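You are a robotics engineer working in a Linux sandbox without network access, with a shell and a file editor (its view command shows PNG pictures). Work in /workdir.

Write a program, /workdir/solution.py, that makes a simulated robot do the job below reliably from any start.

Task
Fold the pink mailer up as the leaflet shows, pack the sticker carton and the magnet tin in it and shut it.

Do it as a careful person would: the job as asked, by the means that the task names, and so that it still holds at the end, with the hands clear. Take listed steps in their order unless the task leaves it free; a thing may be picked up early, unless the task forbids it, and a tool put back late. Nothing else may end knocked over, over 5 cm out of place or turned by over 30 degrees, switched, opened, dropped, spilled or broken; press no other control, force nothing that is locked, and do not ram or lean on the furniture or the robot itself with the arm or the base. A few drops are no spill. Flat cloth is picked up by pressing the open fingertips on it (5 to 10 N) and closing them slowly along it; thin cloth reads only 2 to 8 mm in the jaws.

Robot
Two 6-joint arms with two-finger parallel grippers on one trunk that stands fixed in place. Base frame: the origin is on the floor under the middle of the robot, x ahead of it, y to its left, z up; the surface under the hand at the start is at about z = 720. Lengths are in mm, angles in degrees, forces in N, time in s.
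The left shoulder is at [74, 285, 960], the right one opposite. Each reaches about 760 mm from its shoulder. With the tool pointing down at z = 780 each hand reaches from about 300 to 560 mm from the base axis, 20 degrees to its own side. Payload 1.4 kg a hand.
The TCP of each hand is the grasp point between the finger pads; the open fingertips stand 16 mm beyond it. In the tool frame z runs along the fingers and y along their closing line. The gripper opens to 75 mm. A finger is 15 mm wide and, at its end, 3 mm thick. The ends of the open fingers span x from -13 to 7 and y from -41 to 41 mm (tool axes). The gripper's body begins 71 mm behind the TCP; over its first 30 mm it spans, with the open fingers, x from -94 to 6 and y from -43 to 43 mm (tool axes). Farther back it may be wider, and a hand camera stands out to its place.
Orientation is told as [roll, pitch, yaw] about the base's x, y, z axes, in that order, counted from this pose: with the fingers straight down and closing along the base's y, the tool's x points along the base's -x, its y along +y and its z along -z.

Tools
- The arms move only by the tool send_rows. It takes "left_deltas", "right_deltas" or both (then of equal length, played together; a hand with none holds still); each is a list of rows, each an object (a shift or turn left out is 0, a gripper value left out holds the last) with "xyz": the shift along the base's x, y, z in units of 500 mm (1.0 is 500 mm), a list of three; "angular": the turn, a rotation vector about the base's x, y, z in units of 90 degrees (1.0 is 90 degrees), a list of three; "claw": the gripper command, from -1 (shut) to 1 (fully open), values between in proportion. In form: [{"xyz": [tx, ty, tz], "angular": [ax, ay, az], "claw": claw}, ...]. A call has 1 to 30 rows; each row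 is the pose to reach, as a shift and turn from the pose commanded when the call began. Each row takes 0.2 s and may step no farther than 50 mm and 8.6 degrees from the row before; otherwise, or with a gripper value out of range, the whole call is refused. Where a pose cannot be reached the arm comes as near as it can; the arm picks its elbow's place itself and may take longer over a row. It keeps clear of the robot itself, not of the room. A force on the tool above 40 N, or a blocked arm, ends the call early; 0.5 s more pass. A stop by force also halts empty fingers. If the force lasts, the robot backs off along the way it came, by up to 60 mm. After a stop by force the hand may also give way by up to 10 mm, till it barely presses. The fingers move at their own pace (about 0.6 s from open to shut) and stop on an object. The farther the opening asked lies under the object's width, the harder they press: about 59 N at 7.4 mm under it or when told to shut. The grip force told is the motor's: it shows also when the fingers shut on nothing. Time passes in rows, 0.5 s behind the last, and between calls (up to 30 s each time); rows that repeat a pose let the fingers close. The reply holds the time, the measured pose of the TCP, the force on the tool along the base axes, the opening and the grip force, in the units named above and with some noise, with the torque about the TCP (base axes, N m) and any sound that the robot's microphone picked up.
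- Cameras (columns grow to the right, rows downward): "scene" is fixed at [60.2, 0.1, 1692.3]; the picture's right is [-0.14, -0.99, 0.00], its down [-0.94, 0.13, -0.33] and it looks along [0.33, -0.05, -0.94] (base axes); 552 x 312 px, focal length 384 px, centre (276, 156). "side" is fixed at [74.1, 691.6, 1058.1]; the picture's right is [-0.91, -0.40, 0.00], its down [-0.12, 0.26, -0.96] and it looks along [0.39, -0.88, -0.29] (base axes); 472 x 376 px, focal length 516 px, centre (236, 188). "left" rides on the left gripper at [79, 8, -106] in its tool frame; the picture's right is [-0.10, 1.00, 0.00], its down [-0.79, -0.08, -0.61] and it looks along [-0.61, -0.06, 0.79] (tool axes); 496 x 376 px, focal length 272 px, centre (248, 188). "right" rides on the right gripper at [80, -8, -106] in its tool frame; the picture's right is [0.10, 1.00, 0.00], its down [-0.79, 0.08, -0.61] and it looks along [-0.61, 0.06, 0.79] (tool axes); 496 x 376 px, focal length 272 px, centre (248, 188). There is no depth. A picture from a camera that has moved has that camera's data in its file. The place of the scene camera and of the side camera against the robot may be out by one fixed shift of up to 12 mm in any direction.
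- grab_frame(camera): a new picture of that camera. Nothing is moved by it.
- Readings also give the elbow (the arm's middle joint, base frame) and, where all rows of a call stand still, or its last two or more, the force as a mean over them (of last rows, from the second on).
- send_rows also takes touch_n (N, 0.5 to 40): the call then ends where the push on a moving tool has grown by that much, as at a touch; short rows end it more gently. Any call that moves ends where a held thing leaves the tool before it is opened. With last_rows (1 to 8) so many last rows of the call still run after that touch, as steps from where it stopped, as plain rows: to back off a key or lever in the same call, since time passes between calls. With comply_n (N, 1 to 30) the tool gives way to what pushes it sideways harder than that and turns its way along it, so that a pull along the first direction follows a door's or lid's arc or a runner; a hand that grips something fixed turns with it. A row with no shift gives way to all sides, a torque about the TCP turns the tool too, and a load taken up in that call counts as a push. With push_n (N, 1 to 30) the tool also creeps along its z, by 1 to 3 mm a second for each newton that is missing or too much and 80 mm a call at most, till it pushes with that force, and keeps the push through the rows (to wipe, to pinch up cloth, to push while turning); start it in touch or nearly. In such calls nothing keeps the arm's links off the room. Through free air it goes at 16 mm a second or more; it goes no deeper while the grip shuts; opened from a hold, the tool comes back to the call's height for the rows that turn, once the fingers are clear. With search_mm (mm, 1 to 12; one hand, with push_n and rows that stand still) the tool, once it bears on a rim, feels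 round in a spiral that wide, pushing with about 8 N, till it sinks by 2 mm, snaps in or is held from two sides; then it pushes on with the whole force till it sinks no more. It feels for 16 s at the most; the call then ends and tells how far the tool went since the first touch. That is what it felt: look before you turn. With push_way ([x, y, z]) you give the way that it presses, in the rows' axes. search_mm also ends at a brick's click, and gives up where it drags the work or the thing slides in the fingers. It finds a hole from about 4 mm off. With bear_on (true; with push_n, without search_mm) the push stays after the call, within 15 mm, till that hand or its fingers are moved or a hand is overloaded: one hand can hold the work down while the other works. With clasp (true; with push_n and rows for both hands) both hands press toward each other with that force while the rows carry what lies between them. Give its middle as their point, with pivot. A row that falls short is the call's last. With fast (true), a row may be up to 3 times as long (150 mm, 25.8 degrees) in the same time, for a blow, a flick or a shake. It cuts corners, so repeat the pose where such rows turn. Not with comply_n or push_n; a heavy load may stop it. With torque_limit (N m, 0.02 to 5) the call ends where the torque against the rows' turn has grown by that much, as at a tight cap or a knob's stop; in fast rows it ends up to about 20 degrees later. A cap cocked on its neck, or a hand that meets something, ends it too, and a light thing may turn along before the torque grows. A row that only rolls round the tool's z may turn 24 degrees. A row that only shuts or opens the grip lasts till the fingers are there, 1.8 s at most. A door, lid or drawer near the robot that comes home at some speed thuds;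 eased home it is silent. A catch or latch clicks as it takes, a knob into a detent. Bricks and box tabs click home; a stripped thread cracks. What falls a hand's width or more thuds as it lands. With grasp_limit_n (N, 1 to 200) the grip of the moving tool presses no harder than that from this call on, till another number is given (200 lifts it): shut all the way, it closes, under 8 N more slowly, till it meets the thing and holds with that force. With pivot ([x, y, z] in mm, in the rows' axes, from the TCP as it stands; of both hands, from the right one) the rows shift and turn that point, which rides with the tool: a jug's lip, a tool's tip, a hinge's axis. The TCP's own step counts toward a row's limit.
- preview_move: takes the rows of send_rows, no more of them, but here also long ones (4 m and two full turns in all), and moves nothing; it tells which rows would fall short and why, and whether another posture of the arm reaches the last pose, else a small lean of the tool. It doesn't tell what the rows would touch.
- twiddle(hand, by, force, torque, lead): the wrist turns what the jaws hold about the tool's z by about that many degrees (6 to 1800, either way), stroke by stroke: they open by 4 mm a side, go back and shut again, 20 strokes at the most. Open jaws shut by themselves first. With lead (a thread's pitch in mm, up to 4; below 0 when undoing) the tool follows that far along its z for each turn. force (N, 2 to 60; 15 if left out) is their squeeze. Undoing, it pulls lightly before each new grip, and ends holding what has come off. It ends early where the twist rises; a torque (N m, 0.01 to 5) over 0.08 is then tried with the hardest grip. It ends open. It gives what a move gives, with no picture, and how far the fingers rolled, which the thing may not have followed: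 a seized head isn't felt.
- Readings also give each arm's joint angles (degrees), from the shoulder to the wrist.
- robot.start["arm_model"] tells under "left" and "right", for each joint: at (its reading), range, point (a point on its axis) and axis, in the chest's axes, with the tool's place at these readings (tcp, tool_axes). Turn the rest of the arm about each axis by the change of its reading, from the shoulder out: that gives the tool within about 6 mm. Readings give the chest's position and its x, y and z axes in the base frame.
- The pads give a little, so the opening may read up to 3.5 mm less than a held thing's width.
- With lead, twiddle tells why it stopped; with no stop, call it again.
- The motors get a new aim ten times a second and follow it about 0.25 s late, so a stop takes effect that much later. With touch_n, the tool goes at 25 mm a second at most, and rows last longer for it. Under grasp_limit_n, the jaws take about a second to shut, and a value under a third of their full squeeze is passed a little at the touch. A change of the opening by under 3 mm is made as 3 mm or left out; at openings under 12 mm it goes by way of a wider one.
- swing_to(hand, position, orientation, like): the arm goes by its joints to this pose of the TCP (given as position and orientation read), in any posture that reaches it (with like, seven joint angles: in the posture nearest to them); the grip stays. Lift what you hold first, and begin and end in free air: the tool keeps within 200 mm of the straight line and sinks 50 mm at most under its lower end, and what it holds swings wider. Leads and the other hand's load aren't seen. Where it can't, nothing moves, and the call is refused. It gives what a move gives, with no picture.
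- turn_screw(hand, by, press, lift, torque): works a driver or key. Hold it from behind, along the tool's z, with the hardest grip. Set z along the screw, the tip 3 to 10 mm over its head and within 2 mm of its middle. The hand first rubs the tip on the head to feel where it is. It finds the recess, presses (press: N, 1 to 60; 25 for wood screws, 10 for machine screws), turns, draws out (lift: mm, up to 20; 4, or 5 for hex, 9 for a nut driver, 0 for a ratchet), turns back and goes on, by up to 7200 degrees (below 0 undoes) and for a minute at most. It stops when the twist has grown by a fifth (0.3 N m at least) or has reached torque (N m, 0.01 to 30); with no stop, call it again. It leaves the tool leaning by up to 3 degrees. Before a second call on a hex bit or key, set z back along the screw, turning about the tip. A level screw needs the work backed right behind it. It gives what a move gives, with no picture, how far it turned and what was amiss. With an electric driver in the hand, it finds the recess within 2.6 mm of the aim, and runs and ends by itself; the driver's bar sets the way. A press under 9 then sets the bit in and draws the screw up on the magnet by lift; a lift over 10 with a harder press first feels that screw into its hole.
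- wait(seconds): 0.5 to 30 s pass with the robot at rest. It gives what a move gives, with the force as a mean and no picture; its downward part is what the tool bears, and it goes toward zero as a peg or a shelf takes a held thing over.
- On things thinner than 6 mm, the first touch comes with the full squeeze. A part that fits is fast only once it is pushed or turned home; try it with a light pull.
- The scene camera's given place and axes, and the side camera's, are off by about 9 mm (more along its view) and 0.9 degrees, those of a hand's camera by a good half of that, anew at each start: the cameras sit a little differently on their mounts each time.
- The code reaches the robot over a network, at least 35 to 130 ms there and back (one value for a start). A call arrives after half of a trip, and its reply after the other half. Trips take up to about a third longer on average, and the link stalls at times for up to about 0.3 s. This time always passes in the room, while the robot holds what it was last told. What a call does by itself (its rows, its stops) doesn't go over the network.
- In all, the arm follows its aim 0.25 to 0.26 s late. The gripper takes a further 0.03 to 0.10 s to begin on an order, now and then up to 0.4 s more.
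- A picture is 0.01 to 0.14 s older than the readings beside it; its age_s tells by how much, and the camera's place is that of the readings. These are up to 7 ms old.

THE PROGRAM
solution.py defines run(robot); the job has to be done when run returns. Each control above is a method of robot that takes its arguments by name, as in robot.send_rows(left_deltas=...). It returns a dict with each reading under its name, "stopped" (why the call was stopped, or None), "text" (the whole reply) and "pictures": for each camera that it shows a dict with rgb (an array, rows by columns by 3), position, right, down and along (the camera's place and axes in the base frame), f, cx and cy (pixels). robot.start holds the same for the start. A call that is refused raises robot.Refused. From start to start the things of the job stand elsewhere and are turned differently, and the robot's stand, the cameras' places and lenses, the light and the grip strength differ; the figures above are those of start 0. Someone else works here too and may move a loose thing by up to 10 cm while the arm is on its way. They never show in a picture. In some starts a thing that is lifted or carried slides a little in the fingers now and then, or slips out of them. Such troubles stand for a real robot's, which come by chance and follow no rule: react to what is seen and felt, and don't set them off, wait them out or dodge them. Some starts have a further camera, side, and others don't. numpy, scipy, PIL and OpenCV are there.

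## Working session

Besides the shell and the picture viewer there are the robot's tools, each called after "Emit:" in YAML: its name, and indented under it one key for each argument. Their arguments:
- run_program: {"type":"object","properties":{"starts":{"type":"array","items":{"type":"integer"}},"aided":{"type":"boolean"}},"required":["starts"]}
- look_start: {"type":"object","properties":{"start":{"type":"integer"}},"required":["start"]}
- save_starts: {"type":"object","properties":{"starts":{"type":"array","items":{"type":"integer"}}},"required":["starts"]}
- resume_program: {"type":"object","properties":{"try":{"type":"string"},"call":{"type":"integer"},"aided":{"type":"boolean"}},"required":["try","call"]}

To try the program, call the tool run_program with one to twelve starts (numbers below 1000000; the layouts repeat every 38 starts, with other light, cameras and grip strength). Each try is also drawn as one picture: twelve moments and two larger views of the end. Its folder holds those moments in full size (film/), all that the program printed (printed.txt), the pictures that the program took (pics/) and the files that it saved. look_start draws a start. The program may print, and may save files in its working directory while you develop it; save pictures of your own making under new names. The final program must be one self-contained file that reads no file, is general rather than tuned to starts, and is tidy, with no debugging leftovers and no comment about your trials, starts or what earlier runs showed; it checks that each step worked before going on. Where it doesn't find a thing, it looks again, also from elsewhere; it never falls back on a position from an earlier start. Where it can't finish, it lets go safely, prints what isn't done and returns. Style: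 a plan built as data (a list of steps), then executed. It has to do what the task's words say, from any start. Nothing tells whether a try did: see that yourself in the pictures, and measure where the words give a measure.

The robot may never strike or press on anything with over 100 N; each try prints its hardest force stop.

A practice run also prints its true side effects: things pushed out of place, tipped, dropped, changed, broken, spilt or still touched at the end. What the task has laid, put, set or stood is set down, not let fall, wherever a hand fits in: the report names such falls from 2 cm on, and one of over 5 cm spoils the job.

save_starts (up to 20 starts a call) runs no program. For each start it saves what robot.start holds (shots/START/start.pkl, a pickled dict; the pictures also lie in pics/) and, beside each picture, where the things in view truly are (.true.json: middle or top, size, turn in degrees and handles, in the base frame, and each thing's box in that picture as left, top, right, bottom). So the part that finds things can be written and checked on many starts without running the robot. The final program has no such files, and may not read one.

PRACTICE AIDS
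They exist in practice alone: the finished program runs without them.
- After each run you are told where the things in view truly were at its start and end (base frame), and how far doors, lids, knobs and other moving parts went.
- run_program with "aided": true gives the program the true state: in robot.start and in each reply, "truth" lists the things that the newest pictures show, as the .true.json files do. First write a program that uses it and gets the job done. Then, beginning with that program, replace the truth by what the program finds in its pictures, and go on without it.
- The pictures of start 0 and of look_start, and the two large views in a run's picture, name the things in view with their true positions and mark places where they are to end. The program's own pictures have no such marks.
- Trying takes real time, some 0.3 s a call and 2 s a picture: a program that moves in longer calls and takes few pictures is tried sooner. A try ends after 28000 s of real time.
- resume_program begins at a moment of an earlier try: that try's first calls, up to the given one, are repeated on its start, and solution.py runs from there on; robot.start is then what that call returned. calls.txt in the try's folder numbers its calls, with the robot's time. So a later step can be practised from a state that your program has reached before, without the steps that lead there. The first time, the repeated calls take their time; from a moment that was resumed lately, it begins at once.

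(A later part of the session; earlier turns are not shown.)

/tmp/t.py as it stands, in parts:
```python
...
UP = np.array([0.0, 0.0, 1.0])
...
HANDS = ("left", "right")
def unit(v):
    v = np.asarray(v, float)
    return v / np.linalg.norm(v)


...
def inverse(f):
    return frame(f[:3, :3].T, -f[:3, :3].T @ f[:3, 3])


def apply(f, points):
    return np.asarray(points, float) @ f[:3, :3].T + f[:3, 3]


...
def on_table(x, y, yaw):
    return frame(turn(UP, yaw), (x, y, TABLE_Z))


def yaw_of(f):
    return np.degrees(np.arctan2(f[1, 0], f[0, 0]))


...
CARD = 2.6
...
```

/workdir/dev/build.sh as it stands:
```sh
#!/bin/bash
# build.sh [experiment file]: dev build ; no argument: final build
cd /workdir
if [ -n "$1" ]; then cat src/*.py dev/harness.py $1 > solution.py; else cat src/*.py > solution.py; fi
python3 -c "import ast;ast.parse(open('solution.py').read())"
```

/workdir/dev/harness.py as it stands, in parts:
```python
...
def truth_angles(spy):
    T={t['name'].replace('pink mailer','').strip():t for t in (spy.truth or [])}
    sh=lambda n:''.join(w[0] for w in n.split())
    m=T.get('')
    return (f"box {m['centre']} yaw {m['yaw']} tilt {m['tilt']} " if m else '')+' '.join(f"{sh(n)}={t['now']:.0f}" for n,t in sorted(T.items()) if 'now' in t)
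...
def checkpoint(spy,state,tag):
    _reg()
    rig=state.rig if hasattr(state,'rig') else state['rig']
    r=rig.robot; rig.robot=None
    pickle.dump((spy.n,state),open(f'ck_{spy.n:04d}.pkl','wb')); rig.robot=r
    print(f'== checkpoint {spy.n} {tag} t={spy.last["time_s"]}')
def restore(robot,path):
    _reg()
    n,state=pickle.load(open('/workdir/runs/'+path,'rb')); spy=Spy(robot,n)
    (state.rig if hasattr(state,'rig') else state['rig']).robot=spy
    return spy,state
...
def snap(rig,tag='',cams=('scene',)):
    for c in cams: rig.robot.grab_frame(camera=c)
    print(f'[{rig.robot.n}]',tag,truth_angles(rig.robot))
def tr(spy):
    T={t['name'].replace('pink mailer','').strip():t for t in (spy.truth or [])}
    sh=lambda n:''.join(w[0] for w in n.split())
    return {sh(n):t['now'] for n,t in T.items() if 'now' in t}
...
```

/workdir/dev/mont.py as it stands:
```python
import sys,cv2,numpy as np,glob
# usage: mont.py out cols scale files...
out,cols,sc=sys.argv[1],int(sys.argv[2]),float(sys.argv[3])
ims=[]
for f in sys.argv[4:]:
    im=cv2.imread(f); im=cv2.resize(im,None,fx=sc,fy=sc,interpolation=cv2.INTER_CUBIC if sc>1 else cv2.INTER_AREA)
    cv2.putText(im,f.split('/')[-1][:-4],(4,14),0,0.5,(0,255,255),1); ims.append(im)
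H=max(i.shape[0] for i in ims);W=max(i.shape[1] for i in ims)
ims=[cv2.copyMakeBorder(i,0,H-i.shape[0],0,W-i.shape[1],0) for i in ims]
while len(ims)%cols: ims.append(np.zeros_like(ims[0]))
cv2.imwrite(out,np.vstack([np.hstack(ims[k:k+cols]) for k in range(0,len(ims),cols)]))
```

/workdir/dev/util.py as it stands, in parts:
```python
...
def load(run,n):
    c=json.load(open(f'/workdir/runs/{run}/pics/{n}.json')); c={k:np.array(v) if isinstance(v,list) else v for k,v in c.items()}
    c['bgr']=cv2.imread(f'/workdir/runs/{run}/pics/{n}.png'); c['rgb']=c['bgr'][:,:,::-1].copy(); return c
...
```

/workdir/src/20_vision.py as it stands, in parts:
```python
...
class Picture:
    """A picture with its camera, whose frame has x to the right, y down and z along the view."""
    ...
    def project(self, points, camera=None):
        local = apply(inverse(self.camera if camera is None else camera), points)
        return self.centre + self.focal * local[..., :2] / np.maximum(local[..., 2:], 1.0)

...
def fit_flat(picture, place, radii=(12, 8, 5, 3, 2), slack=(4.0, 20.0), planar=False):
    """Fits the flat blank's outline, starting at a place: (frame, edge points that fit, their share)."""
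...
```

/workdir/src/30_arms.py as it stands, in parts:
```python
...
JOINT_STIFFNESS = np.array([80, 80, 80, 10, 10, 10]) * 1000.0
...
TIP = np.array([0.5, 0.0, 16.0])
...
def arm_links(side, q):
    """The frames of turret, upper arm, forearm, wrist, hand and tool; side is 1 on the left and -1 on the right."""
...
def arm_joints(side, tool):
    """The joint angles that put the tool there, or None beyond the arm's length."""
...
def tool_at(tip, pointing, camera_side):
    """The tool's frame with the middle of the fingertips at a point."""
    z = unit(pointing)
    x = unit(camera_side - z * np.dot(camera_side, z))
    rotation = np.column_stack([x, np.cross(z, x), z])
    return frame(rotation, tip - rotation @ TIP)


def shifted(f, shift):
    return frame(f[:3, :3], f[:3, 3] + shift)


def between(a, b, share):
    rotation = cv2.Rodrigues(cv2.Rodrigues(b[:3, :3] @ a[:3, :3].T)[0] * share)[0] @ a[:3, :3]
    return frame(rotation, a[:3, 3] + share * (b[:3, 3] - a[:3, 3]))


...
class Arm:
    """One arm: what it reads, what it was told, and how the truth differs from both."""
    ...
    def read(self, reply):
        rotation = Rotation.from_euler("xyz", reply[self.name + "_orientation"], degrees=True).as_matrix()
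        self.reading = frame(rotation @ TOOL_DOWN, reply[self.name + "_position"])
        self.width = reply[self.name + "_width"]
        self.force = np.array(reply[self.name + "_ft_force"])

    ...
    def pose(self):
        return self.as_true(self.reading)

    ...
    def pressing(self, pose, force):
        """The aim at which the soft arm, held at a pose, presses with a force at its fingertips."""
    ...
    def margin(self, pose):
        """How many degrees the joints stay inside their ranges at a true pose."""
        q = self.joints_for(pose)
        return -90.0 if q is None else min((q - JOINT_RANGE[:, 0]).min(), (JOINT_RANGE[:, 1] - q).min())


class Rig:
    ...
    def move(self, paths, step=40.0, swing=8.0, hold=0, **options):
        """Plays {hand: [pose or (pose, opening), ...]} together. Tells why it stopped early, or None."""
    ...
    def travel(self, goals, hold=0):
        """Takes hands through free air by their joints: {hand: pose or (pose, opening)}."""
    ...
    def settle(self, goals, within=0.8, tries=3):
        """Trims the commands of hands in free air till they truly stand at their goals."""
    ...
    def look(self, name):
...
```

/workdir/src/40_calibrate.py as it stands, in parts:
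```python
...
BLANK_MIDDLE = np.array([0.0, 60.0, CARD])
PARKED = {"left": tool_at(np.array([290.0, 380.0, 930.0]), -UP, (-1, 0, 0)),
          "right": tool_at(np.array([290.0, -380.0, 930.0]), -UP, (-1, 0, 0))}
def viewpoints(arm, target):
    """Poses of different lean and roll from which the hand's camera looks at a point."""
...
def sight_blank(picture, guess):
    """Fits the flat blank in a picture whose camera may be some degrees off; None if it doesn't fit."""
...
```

```bash
cd /workdir; python3 -c "
from PIL import Image
im=Image.open('shots/5/pics/000_scene.png') if False else None
"; ls shots/5 shots/5/pics; cat shots/5/pics/*scene*.true.json | head -c 6000; ls v
```

```text
shots/5:
pics
start.pkl

shots/5/pics:
000_left.json
000_left.png
000_left.true.json
000_right.json
000_right.png
000_right.true.json
000_scene.json
000_scene.png
000_scene.true.json
000_side.json
000_side.png
000_side.true.json
{"time_s": 0.0, "things": [{"name": "pink mailer", "centre": [362.0, -28.0, 721.0], "size": [186.0, 113.0, 3.0], "yaw": -56.0, "tilt": 0, "foot_top_z": [720.0, 723.0], "box": [247, 139, 310, 200]}, {"name": "sticker carton", "centre": [366.0, 275.0, 728.0], "size": [75.0, 48.0, 17.0], "yaw": 169.0, "tilt": 0, "foot_top_z": [720.0, 737.0], "box": [357, 135, 376, 159]}, {"name": "pink mailer inside", "top": [365.0, -26.0, 723.0], "size": [142.0, 86.0], "yaw": -56.0}, {"name": "magnet tin", "centre": [394.0, -364.0, 728.0], "size": [54.0, 54.0, 17.0], "yaw": -164.0, "tilt": 0, "foot_top_z": [720.0, 737.0], "box": [171, 194, 189, 212]}, {"name": "pink mailer left outer wall", "centre": [294.0, 74.0, 721.0], "moves": "turns", "axis": [0.83, 0.55, 0.0], "pivot": [310.0, 49.0, 721.0], "now": -0.0, "shut_open": [90.0, 0.0], "box": [284, 127, 321, 159]}, {"name": "pink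 mailer left wall top", "centre": [276.0, 101.0, 721.0], "moves": "turns", "axis": [0.83, 0.55, 0.0], "pivot": [278.0, 98.0, 721.0], "now": 0.0, "shut_open": [90.0, 0.0], "box": [297, 126, 322, 146]}, {"name": "pink mailer left front ear", "centre": [228.0, 20.0, 721.0], "handles": [[220.0, 39.0, 721.0]], "moves": "turns", "axis": [0.83, 0.55, 0.0], "pivot": [240.0, -2.0, 721.0], "now": -0.0, "shut_open": [90.0, 0.0], "box": [271, 121, 292, 139]}, {"name": "pink mailer left inner wall", "centre": [258.0, 128.0, 721.0], "handles": [[246.0, 146.0, 721.0]], "moves": "turns", "axis": [0.83, 0.55, 0.0], "pivot": [274.0, 104.0, 721.0], "now": 0.0, "shut_open": [90.0, 0.0], "box": [298, 120, 331, 145]}, {"name": "pink mailer left back ear", "centre": [369.0, 114.0, 721.0], "handles": [[355.0, 128.0, 721.0]], "moves": "turns", "axis": [0.83, 0.55, 0.0], "pivot": [385.0, 94.0, 721.0], "now": 0.0, "shut_open": [90.0, 0.0], "box": [310, 150, 329, 171]}, {"name": "pink mailer right front ear", "centre": [355.0, -171.0, 721.0], "handles": [[369.0, -185.0, 721.0]], "moves": "turns", "axis": [-0.83, -0.55, 0.0], "pivot": [340.0, -151.0, 721.0], "now": -0.0, "shut_open": [90.0, 0.0], "box": [228, 167, 247, 188]}, {"name": "pink mailer front wall", "centre": [291.0, -76.0, 721.0], "moves": "turns", "axis": [-0.55, 0.83, 0.0], "pivot": [315.0, -60.0, 721.0], "now": 0.0, "shut_open": [90.0, 0.0], "box": [234, 129, 283, 178]}, {"name": "pink mailer right outer wall", "centre": [430.0, -131.0, 721.0], "moves": "turns", "axis": [-0.83, -0.55, 0.0], "pivot": [414.0, -106.0, 721.0], "now": -0.0, "shut_open": [90.0, 0.0], "box": [234, 179, 273, 215]}, {"name": "pink mailer back wall", "centre": [434.0, 19.0, 721.0], "moves": "turns", "axis": [0.55, -0.83, 0.0], "pivot": [409.0, 3.0, 721.0], "now":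 -0.0, "shut_open": [90.0, 0.0], "box": [274, 160, 323, 212]}, {"name": "pink mailer right wall top", "centre": [448.0, -158.0, 721.0], "moves": "turns", "axis": [-0.83, -0.55, 0.0], "pivot": [447.0, -155.0, 721.0], "now": 0.0, "shut_open": [90.0, 0.0], "box": [234, 193, 259, 215]}, {"name": "pink mailer right inner wall", "centre": [466.0, -185.0, 721.0], "handles": [[478.0, -203.0, 721.0]], "moves": "turns", "axis": [-0.83, -0.55, 0.0], "pivot": [450.0, -161.0, 721.0], "now": 0.0, "shut_open": [90.0, 0.0], "box": [222, 194, 258, 228]}, {"name": "pink mailer left lid wing", "centre": [447.0, 153.0, 721.0], "handles": [[446.0, 176.0, 721.0]], "moves": "turns", "axis": [0.83, 0.55, 0.0], "pivot": [457.0, 133.0, 721.0], "now": 0.0, "shut_open": [90.0, 0.0], "box": [322, 170, 351, 193]}]}all0.png
all1.png
all2.png
all3.png
m.png
m2.png
s0_left.png
s0_right.png
s0_scene.png
s0_side.png
```

View /workdir/runs/023_start14/film.png

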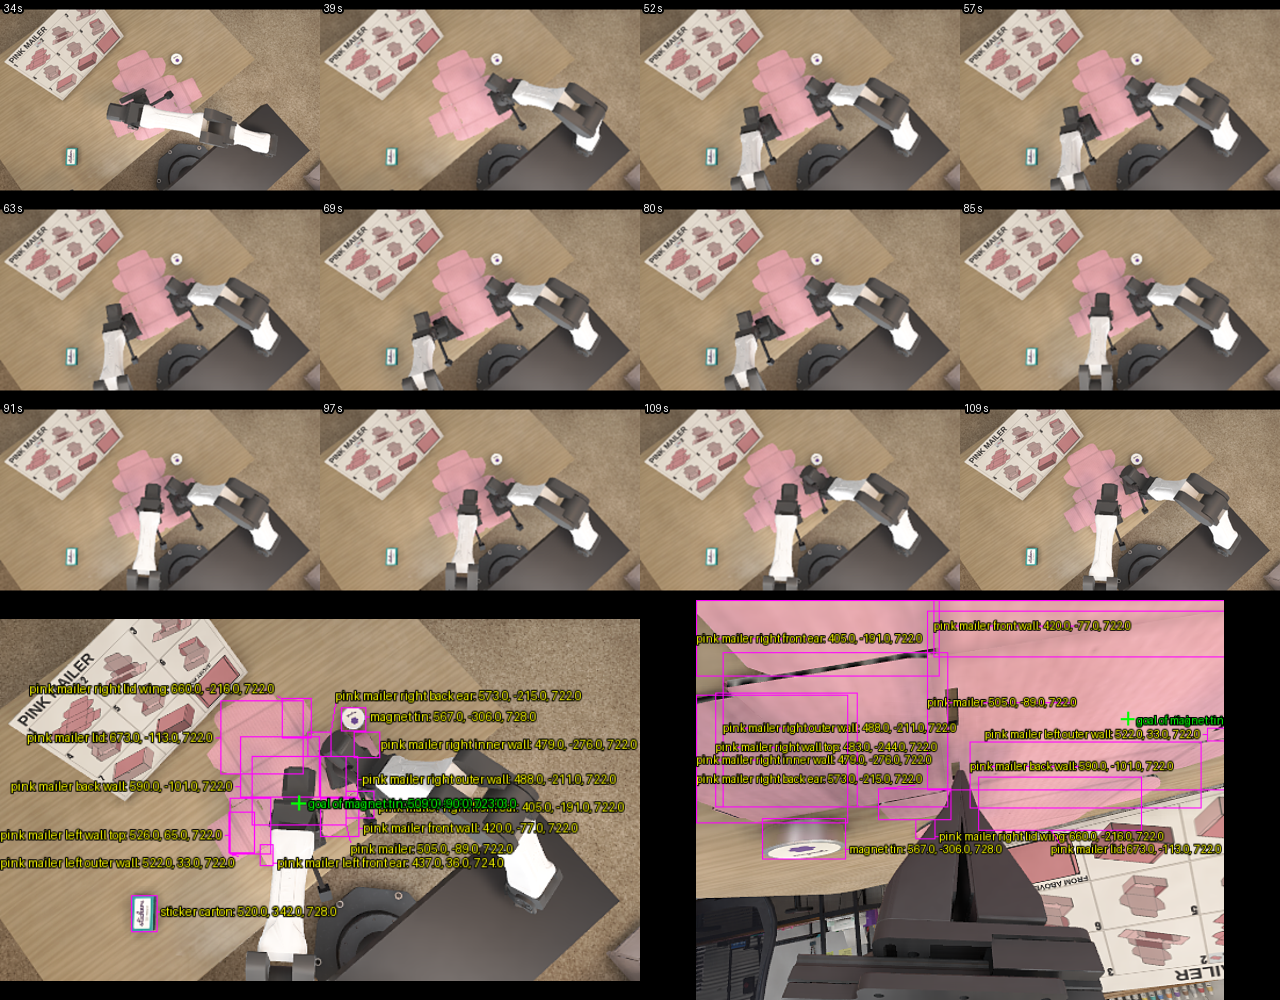

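```bash
cd /workdir; cat runs/023_start14/printed.txt; cat dev/util.py | head -60; cat dev/e4.py
```

```text
down [-137.6   -2.8] ear -0.0 rad 3.6 tan -1.6 y 0.1 r 52
push [-134.7   -2.4] ear 0.1 rad 11.4 tan -1.5 y -0.2 r 49
0 [-134.5   -0.5] ear 0.6 rad 11.1 tan 1.2 y -0.3 r 49
6 [-134.7   -0.7] ear 0.7 rad 10.3 tan 2.0 y -0.5 r 49
12 [-134.9    1.9] ear 4.1 rad 9.8 tan 2.1 y -0.5 r 49
16 [-135.1    2.8] ear 4.8 rad 9.6 tan 1.9 y -0.5 r 49
20 [-134.7    4.8] ear 6.6 rad 9.2 tan 2.1 y -0.7 r 49
24 [-134.9    5.2] ear 7.3 rad 8.7 tan 2.4 y -0.8 r 49
28 [-134.7    5.6] ear 8.2 rad 8.2 tan 2.5 y -0.8 r 49
32 [-134.6    7.6] ear 10.1 rad 7.9 tan 2.7 y -1.0 r 49
36 [-134.6    8.4] ear 11.4 rad 7.8 tan 2.4 y -0.9 r 50
42 [-134.5    8.7] ear 11.5 rad 6.9 tan 2.6 y -1.1 r 49
50 [-133.8   16.7] ear 21.1 rad 4.2 tan 3.3 y -1.0 r 51
60 [-132.3   20.4] ear 25.1 rad 4.5 tan 2.3 y -0.8 r 51
off [-151.1   11.8] ear 6.7 rad 0.2 tan -0.1 y 0.0 r 66
in [-98.3  16.4] ear 5.4 rad 0.3 tan -0.4 y -0.0 r 21
80 [-94.4  17.4] ear 5.4 rad 0.8 tan -0.6 y 0.2 r 20
100 [-87.8  17.5] ear 5.4 rad 0.5 tan -0.5 y 0.3 r 19
120 [-82.5  16.3] ear 5.4 rad 0.7 tan -0.7 y 0.2 r 18
140 [-78.3  12.4] ear 5.4 rad 0.6 tan -0.6 y 0.3 r 15
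160 [-75.7   8.1] ear 5.4 rad 0.8 tan -0.8 y 0.3 r 14
180 [-73.9   2.5] ear 5.4 rad 0.4 tan -0.6 y 0.3 r 13
200 [-74.5  -0.2] ear 5.4 rad 1.0 tan -1.1 y 0.4 r 12
180 [-73.9   1. ] ear 5.4 rad 0.2 tan -0.4 y 0.1 r 12
160 [-74.8   1.9] ear 5.4 rad -0.9 tan 0.6 y 0.0 r 12
140 [-76.6   8.8] ear 5.4 rad -0.9 tan 0.5 y -0.1 r 14
120 [-81.1  10.8] ear 5.4 rad -1.1 tan 0.8 y -0.1 r 13
100 [-85.7  12.9] ear 5.4 rad -1.3 tan 1.0 y -0.2 r 14
80 [-92.1  12.4] ear 5.4 rad -1.2 tan 1.0 y -0.2 r 15
back [-79.   15.9] ear 5.4 rad -0.4 tan 0.7 y 0.3 r 18
back [-94.1  13.1] ear 5.4 rad -0.3 tan 0.8 y 0.4 r 16
back [-104.5    6.7] ear 5.4 rad -0.3 tan 1.0 y 0.3 r 20
back [-107.7    1.1] ear -0.0 rad -0.6 tan -0.9 y 0.4 r 22
back [-107.8    0.1] ear -0.0 rad -0.9 tan -5.2 y 0.9 r 22
free [-60.   65.7] ear 5.4 rad -0.3 tan 1.3 y 0.1 r 72
slide finger [-41.  -81.7  -0.3] [-3.6  0.2 -7.4]
slide finger [-48.6 -82.9  -0.5] [-6.7  0.2 -7.7]
slide finger [-82.4 -85.3  -0.3] [-6.1 -0.7 -8.5]
slide finger [-115.3  -90.1    0.3] [-5.6 -1.6 -8.6]
drag [ 72.5 -78.6   0.1] [ -0.5   3.3 -20.6]
drag [ 72.5 -77.1   0.2] [ -0.5   7.2 -20.7]
drag [ 72.  -56.3   0.5] [ -1.3   9.8 -20. ]
drag [79.3 38.6  4.8] [-0.9  1.9 -5. ]
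drag [77.5 68.4 14.8] [-0.1  0.9 -1.2]
import numpy as np, pickle, cv2, time
from scipy.spatial.transform import Rotation as Rot
R0=np.diag([-1.,1,-1])
def rpy(o): return Rot.from_euler('xyz',o,degrees=True).as_matrix()@R0
def torpy(R): return Rot.from_matrix(R@R0).as_euler('xyz',degrees=True)
class B:
    def __init__(s,robot):
        s.r=robot; s.last=robot.start; s.log=[robot.start]
        s.cmd={h:(np.array(s.last[h+'_position']),rpy(s.last[h+'_orientation'])) for h in('left','right')}
    def meas(s,h): return np.array(s.last[h+'_position']),rpy(s.last[h+'_orientation'])
    def go(s,step=40,show=True,**kw):
        tg={h:kw.pop(h) for h in('left','right') if h in kw}
        n=1
        for h,t in tg.items():
            p,R=s.cmd[h]; Rt=t[1] if np.ndim(t[1])==2 else rpy(t[1])
            n=max(n,int(np.ceil(np.linalg.norm(np.array(t[0])-p)/step)),int(np.ceil(np.degrees(Rot.from_matrix(Rt@R.T).magnitude())/8)))
        n=min(n,30)
        for h,t in tg.items():
            p,R=s.cmd[h]; Rt=t[1] if np.ndim(t[1])==2 else rpy(t[1])
            rv=Rot.from_matrix(Rt@R.T).as_rotvec(degrees=True); d=np.array(t[0])-p
            rows=[dict(xyz=(d*k/n/500).tolist(),angular=(rv*k/n/90).tolist()) for k in range(1,n+1)]
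            if len(t)>2:
                for r in rows:r['claw']=t[2]
            kw[h+'_deltas']=rows; s.cmd[h]=(np.array(t[0],float),Rt)
        t0=time.time()
        s.last=s.r.send_rows(**kw); s.log.append(s.last)
        if show:
            for h in tg: print(h,'cmd',np.round(s.cmd[h][0],1),np.round(torpy(s.cmd[h][1]),1),'got',s.last[h+'_position'],s.last[h+'_orientation'],'F',s.last[h+'_ft_force'],'w',s.last[h+'_width'],'t',s.last['time_s'],s.last['stopped'],list(s.last.get('pictures',{})))
        return s.last
    def pic(s,c):
        r=s.r.grab_frame(camera=c); s.log.append(r); return r
    def save(s): pickle.dump(s.log,open('log.pkl','wb'))
import json
def load(run,n):
    c=json.load(open(f'/workdir/runs/{run}/pics/{n}.json')); c={k:np.array(v) if isinstance(v,list) else v for k,v in c.items()}
    c['bgr']=cv2.imread(f'/workdir/runs/{run}/pics/{n}.png'); c['rgb']=c['bgr'][:,:,::-1].copy(); return c
def proj(c,P):
    d=P-c['position']; z=d@c['along']
    return np.stack([c['cx']+c['f']*(d@c['right'])/z,c['cy']+c['f']*(d@c['down'])/z],-1)
def plane(c,o,u,v,ur,vr,s,grid=10):
    U,V=np.meshgrid(np.arange(ur[0],ur[1],1/s),np.arange(vr[0],vr[1],1/s))
    px=proj(c,o+U[...,None]*u+V[...,None]*v).astype(np.float32)
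    im=cv2.remap(c['bgr'],px[...,0]-.5,px[...,1]-.5,cv2.INTER_CUBIC)
    if grid:
      ov=im.copy()
      for a in range(int(np.ceil(ur[0]/grid))*grid,ur[1],grid):
        cv2.line(ov,(int((a-ur[0])*s),0),(int((a-ur[0])*s),im.shape[0]),(255,0,0) if a%50==0 else (0,170,0),1)
      for a in range(int(np.ceil(vr[0]/grid))*grid,vr[1],grid):
        cv2.line(ov,(0,int((a-vr[0])*s)),(im.shape[1],int((a-vr[0])*s)),(255,0,0) if a%50==0 else (0,170,0),1)
      im=cv2.addWeighted(im,.7,ov,.3,0)
    return im
def preview(rig,paths):
    d={}
    for h,poses in paths.items():
        arm=rig.arms[h]; d[h+'_deltas']=[]
        for goal in poses:
            sw=Rotation.from_matrix(goal[:3,:3]@arm.command[:3,:3].T).as_rotvec(degrees=True)
            d[h+'_deltas'].append({'xyz':((goal[:3,3]-arm.command[:3,3])/500).tolist(),'angular':(sw/90).tolist()})
    return rig.robot._r.preview_move(**d)
def run(robot):
    spy=Spy(robot); rig=Rig(spy)
    rig.travel(PARKED)
    p=rig.look('scene'); g,_,_=search_blank(p,(400,-50),330,np.arange(0,360,5),cell=6); g,_,_=fit_flat(p,g,(5,3,2),planar=True)
    box=calibrate(rig,g); print(box[:3,3],yaw_of(box),truth_angles(spy))
    checkpoint(spy,dict(rig=rig,box=box),'cal')
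    for cam in ((-1,0,0),(0,1,0),(0,-1,0)):
      for lean in (0,.5):
        for z in (722,780):
            T=lambda x,z: tool_at(np.array([x,100.,z]),(lean,0,-1),np.array(cam,float))
            r=preview(rig,{'left':[T(380,850),T(380,z)]+[T(x,z) for x in range(360,150,-10)]})
            print(cam,lean,z,r['text'][:260].replace('\n',' | '))
    print(r.keys(), r['text'])
```

```bash
cd /workdir; python3 -c "
import json
for s in range(38):
    d=json.load(open(f'shots/{s}/pics/000_scene.true.json'))['things']
    T={t['name']:t for t in d}
    import os
    g=lambda n:(T[n]['centre'][:2],T[n]['yaw']) if n in T else None
    print(s,g('pink mailer'),g('sticker carton'),g('magnet tin'),os.path.exists(f'shots/{s}/pics/000_side.png'), [n for n in T if not n.startswith('pink') and n not in('sticker carton','magnet tin')])
"; python3 dev/mont.py v/a.png 4 0.8 shots/{0,1,2,3,4,5,6,7,8,9,10,11,12,28,33,35}/pics/000_scene.png
```

```text
0 ([371.0, -136.0], -17.0) ([348.0, 199.0], -45.0) ([403.0, -407.0], -75.0) True []
1 ([293.0, -98.0], -81.0) ([384.0, 206.0], -19.0) ([385.0, -393.0], 109.0) True []
2 ([404.0, -142.0], -93.0) ([511.0, 222.0], 3.0) ([519.0, -375.0], -101.0) True []
3 ([448.0, 67.0], -108.0) ([552.0, 317.0], 92.0) ([526.0, -316.0], -45.0) True []
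4 ([465.0, -100.0], -89.0) ([568.0, 277.0], 136.0) ([574.0, -318.0], 6.0) True []
5 ([362.0, -28.0], -56.0) ([366.0, 275.0], 169.0) ([394.0, -364.0], -164.0) True []
6 ([359.0, 61.0], -115.0) ([367.0, 347.0], -99.0) ([448.0, -279.0], -111.0) True []
7 ([372.0, 89.0], -128.0) ([451.0, 390.0], -57.0) ([467.0, -251.0], 146.0) True []
8 ([316.0, -126.0], -56.0) ([311.0, 150.0], -3.0) ([348.0, -439.0], -166.0) True []
9 ([396.0, -15.0], -117.0) ([353.0, 318.0], -138.0) ([423.0, -267.0], -35.0) True []
10 ([448.0, -149.0], -99.0) ([526.0, 188.0], -135.0) ([517.0, -401.0], 94.0) True []
11 ([332.0, 65.0], 176.0) ([350.0, 332.0], -59.0) ([339.0, -304.0], 148.0) True []
12 ([402.0, -155.0], -159.0) ([423.0, 110.0], 94.0) ([431.0, -500.0], 9.0) True []
13 ([293.0, -42.0], -68.0) ([366.0, 340.0], 18.0) ([387.0, -345.0], -61.0) True []
14 ([455.0, -87.0], -104.0) ([520.0, 342.0], -38.0) ([567.0, -306.0], 75.0) True []
15 ([444.0, 112.0], -121.0) ([401.0, 353.0], -145.0) ([483.0, -218.0], 173.0) True []
16 ([382.0, 79.0], -129.0) ([449.0, 383.0], 168.0) ([425.0, -301.0], 123.0) True []
17 ([470.0, -65.0], -115.0) ([463.0, 220.0], -125.0) ([546.0, -406.0], 79.0) True []
18 ([396.0, -197.0], -84.0) ([503.0, 193.0], 121.0) ([531.0, -442.0], -14.0) True []
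19 ([436.0, -38.0], -84.0) ([576.0, 327.0], -65.0) ([585.0, -243.0], -157.0) True []
20 ([278.0, -112.0], -94.0) ([436.0, 207.0], -170.0) ([373.0, -422.0], 6.0) True []
21 ([448.0, -194.0], -107.0) ([498.0, 158.0], -119.0) ([496.0, -414.0], -85.0) True []
22 ([427.0, -3.0], -49.0) ([397.0, 290.0], -168.0) ([482.0, -347.0], 67.0) True []
23 ([336.0, -145.0], -94.0) ([431.0, 171.0], -19.0) ([449.0, -417.0], 8.0) True []
24 ([320.0, -9.0], -87.0) ([391.0, 304.0], 54.0) ([417.0, -287.0], 41.0) True []
25 ([426.0, -136.0], -125.0) ([526.0, 240.0], 123.0) ([519.0, -422.0], 86.0) True []
26 ([468.0, 32.0], -127.0) ([469.0, 354.0], -59.0) ([516.0, -319.0], 177.0) True []
27 ([460.0, -35.0], -48.0) ([495.0, 257.0], -29.0) ([429.0, -382.0], 173.0) True []
28 ([469.0, -82.0], 17.0) ([552.0, 241.0], 44.0) ([490.0, -306.0], 112.0) True []
29 ([437.0, -25.0], -75.0) ([501.0, 291.0], -112.0) ([549.0, -296.0], -90.0) True []
30 ([308.0, -44.0], -108.0) ([359.0, 353.0], 152.0) ([350.0, -331.0], -78.0) True []
31 ([292.0, -237.0], -68.0) ([407.0, 162.0], 159.0) ([434.0, -470.0], 88.0) True []
32 ([367.0, -36.0], -74.0) ([418.0, 322.0], 175.0) ([410.0, -317.0], 84.0) True []
33 ([371.0, -144.0], 143.0) ([489.0, 291.0], -17.0) ([488.0, -378.0], -145.0) True []
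34 ([451.0, -116.0], -106.0) ([423.0, 190.0], -172.0) ([469.0, -424.0], 16.0) True []
35 ([472.0, -175.0], -5.0) ([465.0, 243.0], -172.0) ([543.0, -410.0], 158.0) True []
36 ([430.0, 68.0], -174.0) ([496.0, 350.0], 130.0) ([480.0, -276.0], 112.0) True []
37 ([408.0, 34.0], 128.0) ([354.0, 339.0], -113.0) ([448.0, -208.0], -86.0) True []
```

View /workdir/v/a.png

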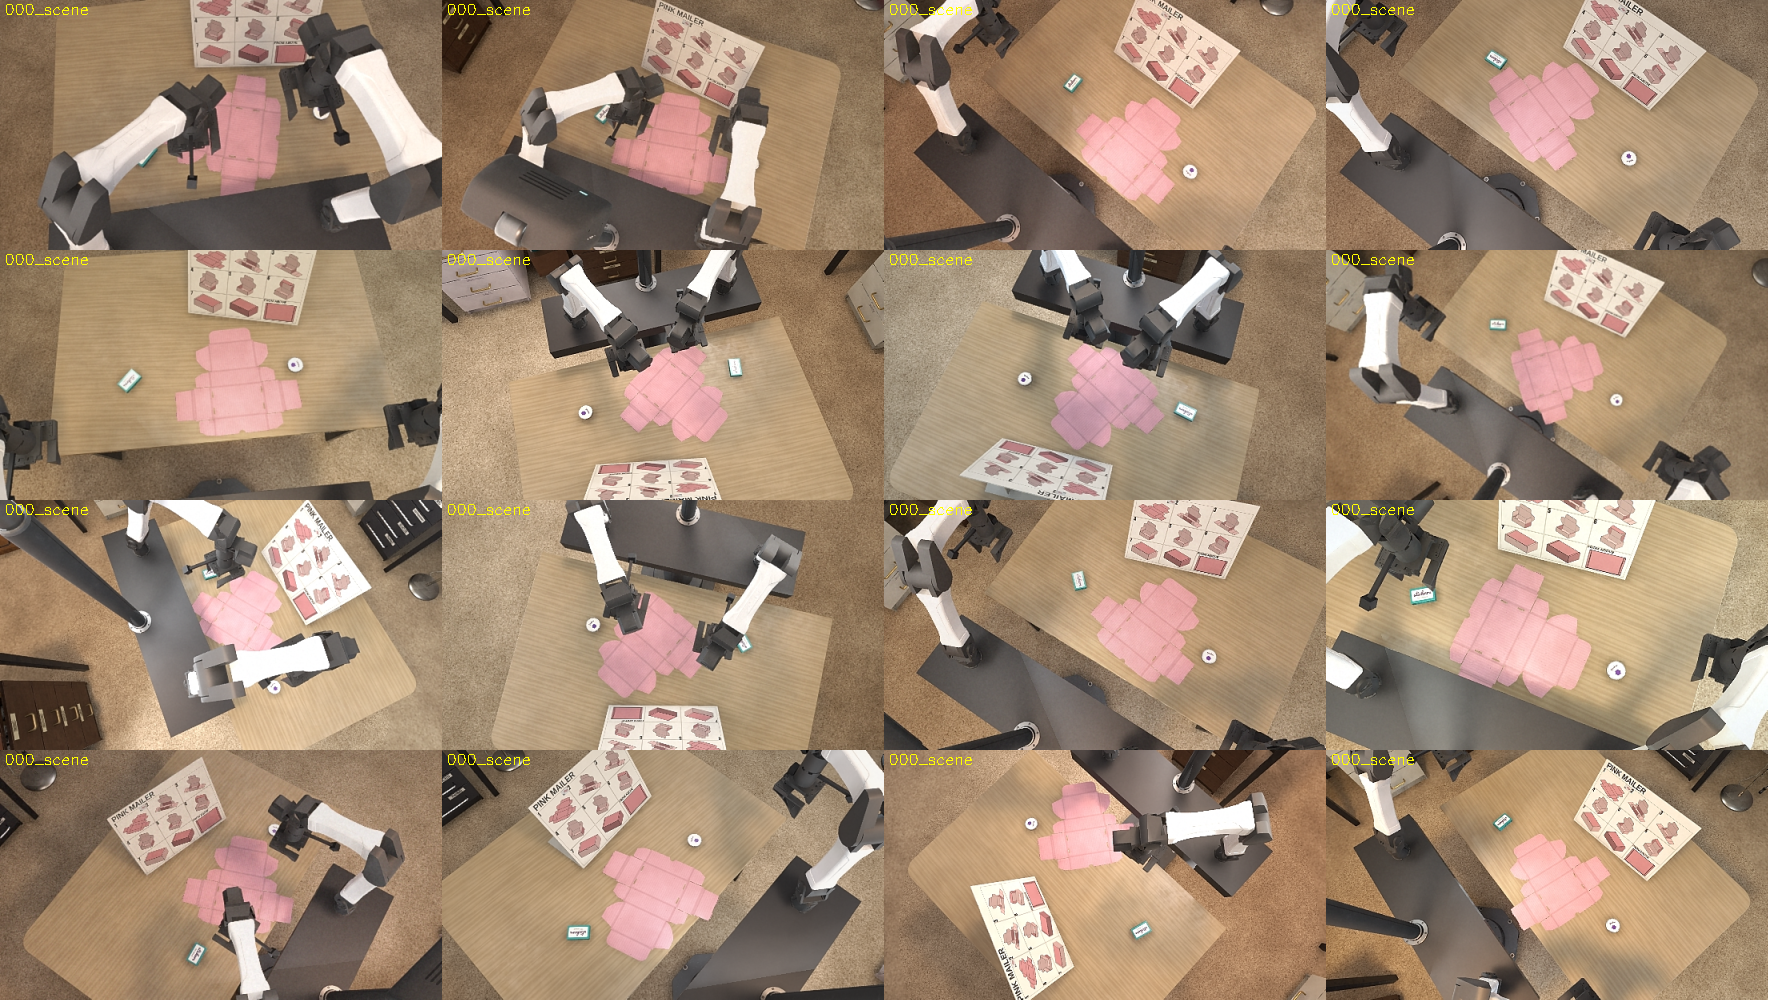

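```bash
cd /workdir
cat >> dev/harness.py <<'E'
def spring(a):
    qc=arm_joints(a.side,a.command); q=arm_joints(a.side,a.reading)
    tip=apply(arm_links(a.side,q)[-1],TIP)
    J=np.array([apply(arm_links(a.side,q+.01*s)[-1],TIP)-tip for s in np.eye(6)])/np.radians(.01)
    tau=np.radians(qc-q)*JOINT_STIFFNESS; W=1/np.array([4,5,4,1,.7,.5])
    return np.linalg.lstsq(J*W[:,None],tau*W,rcond=None)[0]
E
cat > dev/e11.py <<'E'
def lean_pose(arm,tip):
    best=None
    out=unit([tip[0]-60,tip[1]-300*arm.side,0])
    for o in range(0,36,5):
        T=tool_at(tip,-UP+np.tan(np.radians(o))*out+np.array([0,-.2*arm.side,0]),np.array([-1,.5*arm.side,0]))
        sc=min(arm.margin(T),18)-o*.05
        if best is None or sc>best[0]: best=(sc,T)
    return best[1]
def drag(rig,box,goal):
    mid=between(box,goal,.5); pts={h:apply(inverse(mid),mid[:3,3]+(0,105*a.side,0))+(0,15,0) for h,a in rig.arms.items()}
    P=lambda h,s: lean_pose(rig.arms[h],apply(between(box,goal,s),pts[h]))
    ends={h:(P(h,0),P(h,1)) for h in HANDS}
    Q=lambda h,s: shifted(between(*ends[h],s),apply(between(box,goal,s),pts[h])-apply(between(*ends[h],s),TIP))
    rig.travel({h:(shifted(Q(h,0),(0,0,70)),0) for h in HANDS})
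    rig.move({h:[shifted(Q(h,0),(0,0,14))] for h in HANDS})
    rig.move({h:[a.pressing(Q(h,0),(0,0,-6))] for h,a in rig.arms.items()},step=7)
    rig.move({h:[a.pressing(Q(h,s),(0,0,-6)) for s in np.linspace(0,1,7)[1:]] for h,a in rig.arms.items()},step=20)
    for k in range(2):
        err={h:(apply(goal,pts[h])-a.tip)*[1,1,0] for h,a in rig.arms.items()}; print('err',err,[spring(a) for a in rig.arms.values()])
        rig.move({h:[shifted(a.aim,err[h])] for h,a in rig.arms.items()},step=10)
    rig.move({h:[a.pose,shifted(a.pose,(0,0,70))] for h,a in rig.arms.items()})
    a,b=[rig.arms[h].tip for h in HANDS]
    return goal
def see(rig,guess,h):
    a=rig.arms[h]; rig.travel({h:(viewpoints(a,apply(guess,BLANK_MIDDLE))[0],75)},hold=1)
    p=sight_blank(rig.look(h),guess); o=apply(p,(0,20,CARD)); c=a.pose@a.mount
    g=on_table(p[0,3],p[1,3],yaw_of(p)); g,n,s=fit_flat(rig.look(h),g,(8,5,3,2),planar=True); print('see',p[:3,3],g[:3,3],yaw_of(g),n,s,truth_angles(rig.robot)[:50]); return g
def run(robot):
    spy,S=restore(robot,'013_start19/ck_0024.pkl'); rig,box=S['rig'],S['box']
    box=drag(rig,box,on_table(430,-30,-42)); snap(rig)
    box=drag(rig,box,on_table(420,-20,0)); snap(rig)
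    rig.travel(PARKED); box=see(rig,box,'right')
    checkpoint(spy,dict(rig=rig,box=box),'yaw0')
    r=rig.arms['right']; I=inverse(box); R=box[:3,:3]
    def F(a,z,t,w,X=-35):
        c=np.array([0,-np.cos(np.radians(t)),np.sin(np.radians(t))]); p=np.array([0,-np.sin(np.radians(t)),-np.cos(np.radians(t))])
        return box@tool_at(np.array([X,-56.5+a,z])+c*w/2,p,np.array([-1.,0,0]))
    def s(tag=''):
        T=I@r.pose; y=T[:3,1]*np.sign(T[1,1]); m=apply(T,TIP)
        print(tag,'A',(m+y*r.width/2)[1:],'B',(m-y*r.width/2)[1:],'w',r.width,'g',spy.last['right_grip_force'],'F',(I[:3,:3]@spring(r))[1:],'fw',tr(spy).get('fw'),truth_angles(spy)[:40])
    rig.travel({'right':(F(11,60,-2,75),75)}); rig.move({'right':[F(11,12,-2,75)]}); rig.settle({'right':F(11,12,-2,75)}); spy.grab_frame(camera='scene')
    rig.move({'right':[F(11,-3,-2,75),r.pressing(F(11,0,-2,75),(0,0,-12))]},step=6); s('down')
    rig.move({'right':[(r.pressing(F(11,0,-2,70),(0,0,-12)),0)]},hold=4,grasp_limit_n=10); s('shut')
    w=r.width
    for t in (-2,4,8,12,16,24,32,40):
        rig.move({'right':[(r.pressing(F(9,0,t,w),(0,0,-22)),0)]},step=6,swing=4); s(t)
    spy.grab_frame(camera='side');spy.grab_frame(camera='scene')
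    rig.move({'right':[(r.pressing(F(9,0,40,w),(0,0,-8)),75)]},hold=2); s('open')
    rig.move({'right':[(F(9,40,40,w),75)]},hold=2,grasp_limit_n=200); s('up')
E
dev/build.sh dev/e11.py
```

```text
(no output)
```

Emit:
resume_program:
  try: "013_start19"
  call: 24
  aided: true

```text
start 19: the program crashed; ended at 65 s after 19 calls; force stops 0; side effects: none; picture: runs/024_start19/film.png
truly, at the start (base frame, mm): pink mailer middle [436.0, -38.0, 721.0], turned -84.0 degrees; sticker carton middle [576.0, 327.0, 728.0], turned -65.0 degrees; pink mailer inside top [440.0, -37.0, 723.0], turned -84.0 degrees; magnet tin middle [585.0, -243.0, 728.0], turned -157.0 degrees; pink mailer left front ear middle [339.0, 67.0, 721.0], turned to -0.0 degrees (shut 90.0, open 0.0); pink mailer left inner wall middle [415.0, 149.0, 721.0], turned to 0.0 degrees (shut 90.0, open 0.0); pink mailer left wall top middle [418.0, 117.0, 721.0], turned to 0.0 degrees (shut 90.0, open 0.0); pink mailer left outer wall middle [422.0, 85.0, 721.0], turned to -0.0 degrees (shut 90.0, open 0.0); pink mailer front wall middle [351.0, -47.0, 721.0], turned to -0.0 degrees (shut 90.0, open 0.0); pink mailer left back ear middle [507.0, 86.0, 721.0], turned to 0.0 degrees (shut 90.0, open 0.0); pink mailer back wall middle [521.0, -28.0, 721.0], turned to -0.0 degrees (shut 90.0, open 0.0); pink mailer left lid wing middle [594.0, 85.0, 721.0], turned to 0.0 degrees (shut 90.0, open 0.0); pink mailer right front ear middle [365.0, -161.0, 721.0], turned to 0.0 degrees (shut 90.0, open 0.0); pink mailer right outer wall middle [450.0, -160.0, 721.0], turned to -0.0 degrees (shut 90.0, open 0.0); pink mailer right inner wall middle [457.0, -225.0, 721.0],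 turned to 0.0 degrees (shut 90.0, open 0.0); pink mailer lid middle [605.0, -19.0, 721.0], turned to 0.0 degrees (shut 90.0, open 0.0)
truly, at the end (base frame, mm): pink mailer middle [450.0, -2.0, 722.0], turned -29.0 degrees; sticker carton middle [576.0, 327.0, 728.0], turned -65.0 degrees; pink mailer inside top [452.0, 2.0, 723.0], turned -29.0 degrees; magnet tin middle [585.0, -243.0, 728.0], turned -157.0 degrees; pink mailer left outer wall middle [342.0, 57.0, 722.0], turned to -0.0 degrees (shut 90.0, open 0.0); pink mailer left wall top middle [314.0, 73.0, 722.0], turned to 0.0 degrees (shut 90.0, open 0.0); pink mailer left front ear middle [309.0, -21.0, 722.0], turned to 0.0 degrees (shut 90.0, open 0.0); pink mailer left back ear middle [390.0, 128.0, 722.0], turned to 0.0 degrees (shut 90.0, open 0.0); pink mailer front wall middle [409.0, -77.0, 722.0], turned to -0.0 degrees (shut 90.0, open 0.0); pink mailer back wall middle [492.0, 74.0, 722.0], turned to 0.0 degrees (shut 90.0, open 0.0); pink mailer left inner wall middle [285.0, 88.0, 722.0], turned to 0.0 degrees (shut 90.0, open 0.0); pink mailer left lid wing middle [442.0, 198.0, 722.0], turned to 0.0 degrees (shut 90.0, open 0.0); pink mailer lid middle [532.0, 148.0, 721.0], turned to -0.0 degrees (shut 90.0, open 0.0); pink mailer right outer wall middle [558.0, -61.0, 722.0], turned to 0.0 degrees (shut 90.0, open 0.0); pink mailer right front ear middle [510.0, -131.0, 722.0], turned to 0.0 degrees (shut 90.0, open 0.0); pink mailer right back ear middle [592.0, 17.0, 722.0], turned to 0.0 degrees (shut 90.0, open 0.0)
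truly, parts that move: pink mailer left front ear turns from 90 (shut) to 0 (open) degrees: -0 at the start, -0 to -0 on the way, 0 at the end; pink mailer left inner wall turns from 90 (shut) to 0 (open) degrees: 0 at the start, 0 to 0 on the way, 0 at the end; pink mailer left wall top turns from 90 (shut) to 0 (open) degrees: 0 at the start, 0 to 0 on the way, 0 at the end; pink mailer left outer wall turns from 90 (shut) to 0 (open) degrees: -0 at the start, -0 to -0 on the way, -0 at the end; pink mailer front wall turns from 90 (shut) to 0 (open) degrees: -0 at the start, -0 to -0 on the way, -0 at the end; pink mailer left back ear turns from 90 (shut) to 0 (open) degrees: 0 at the start, 0 to 0 on the way, 0 at the end; pink mailer back wall turns from 90 (shut) to 0 (open) degrees: -0 at the start, -0 to -0 on the way, 0 at the end; pink mailer left lid wing turns from 90 (shut) to 0 (open) degrees: 0 at the start, 0 to 0 on the way, 0 at the end
err {'left': array([-23.8,   2.6,  -0. ]), 'right': array([30. , 10.9, -0. ])} [array([-2.5, -0.3, -5. ]), array([ 2.7,  0.9, -7.4])]
err {'left': array([-3.6,  1.9, -0. ]), 'right': array([-2.6, -1.2, -0. ])} [array([-2.9, -0.1, -5. ]), array([ 2.6,  0.8, -6.5])]
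[32]  box [443.0, -25.0, 722.0] yaw -55.0 tilt 0 bw=0 fw=0 lbe=0 lfe=0 liw=0 low=-0 lwt=0 rbe=0 rfe=0 riw=0 row=-0 rwt=0
err {'left': array([-28. ,   1.2,   0. ]), 'right': array([30.8, 11. , -0. ])} [array([-3. , -0.4, -4.4]), array([ 2.8,  0.8, -7. ])]
err {'left': array([-1.2,  3.1, -0. ]), 'right': array([-3.2, -2.8, -0. ])} [array([-3. , -0.4, -5.3]), array([ 2.7,  0.5, -6.2])]
[40]  box [450.0, -2.0, 722.0] yaw -29.0 tilt 0 bw=0 fw=-0 lbe=0 lfe=0 liw=0 llw=0 low=-0 lwt=0 rfe=0 riw=0 row=0 rwt=0
Traceback (most recent call last):
  File "solution.py", line 729, in run
    rig.travel(PARKED); box=see(rig,box,'right')
                            ~~~^^^^^^^^^^^^^^^^^
  File "solution.py", line 723, in see
    p=sight_blank(rig.look(h),guess); o=apply(p,(0,20,CARD)); c=a.pose@a.mount
                                        ~~~~~^^^^^^^^^^^^^^^
  File "solution.py", line 36, in apply
    return np.asarray(points, float) @ f[:3, :3].T + f[:3, 3]
                                       ~^^^^^^^^
TypeError: 'NoneType' object is not subscriptable
```

```bash
cd /workdir; cat > v/t1.py <<'E'
import sys; sys.path.insert(0,'dev')
exec(open('src/10_geometry.py').read()+open('src/20_vision.py').read()+open('src/30_arms.py').read())
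import pickle
HAND_BALLS=np.array([(-8,0,-8,14),(-25,0,-38,26),(-44,35,-72,32),(-44,-35,-72,32),(-70,0,-80,30),(-18,0,-80,28),(-44,0,-115,42),(-44,0,-166,45),(80,0,-110,28),(35,0,-100,18)],float)
def balls(side,q):
    L=arm_links(side,q); out=[np.column_stack([apply(L[-1],HAND_BALLS[:,:3]),HAND_BALLS[:,3]])]
    P=[L[1][:3,3],L[2][:3,3],apply(L[2],(-60,0,50)),L[3][:3,3],L[4][:3,3]]
    for a,b,r,n in zip(P,P[1:],(48,45,38,42),(7,2,6,2)):
        out.append(np.array([(*(a+(b-a)*k/n),r) for k in range(n+1)]))
    return np.vstack(out)
ims=[]
for s,cam in ((0,'side'),(0,'scene'),(5,'side'),(9,'scene'),(8,'side'),(1,'side')):
    S=pickle.load(open(f'shots/{s}/start.pkl','rb')); p=Picture(S['pictures'][cam]); im=cv2.resize(p.rgb[:,:,::-1].astype(np.uint8),None,fx=2,fy=2)
    for h,sd in (('left',1),('right',-1)):
        for b in balls(sd,np.array(S[h+'_joint angles'])[[0,1,3,4,5,6]] if 0 else arm_joints(sd,Arm(h,S).reading)):
            d=apply(inverse(p.camera),b[:3])[2]
            if d>80: cv2.circle(im,tuple((2*p.project(b[:3])).astype(int).tolist()),int(2*b[3]*p.focal/d),(0,255,0),1)
    cv2.imwrite(f'v/b{len(ims)}.png',im); ims.append(1)
E
python3 v/t1.py; python3 dev/mont.py v/a.png 3 0.6 v/b[0-5].png
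```

```text
(no output)
```

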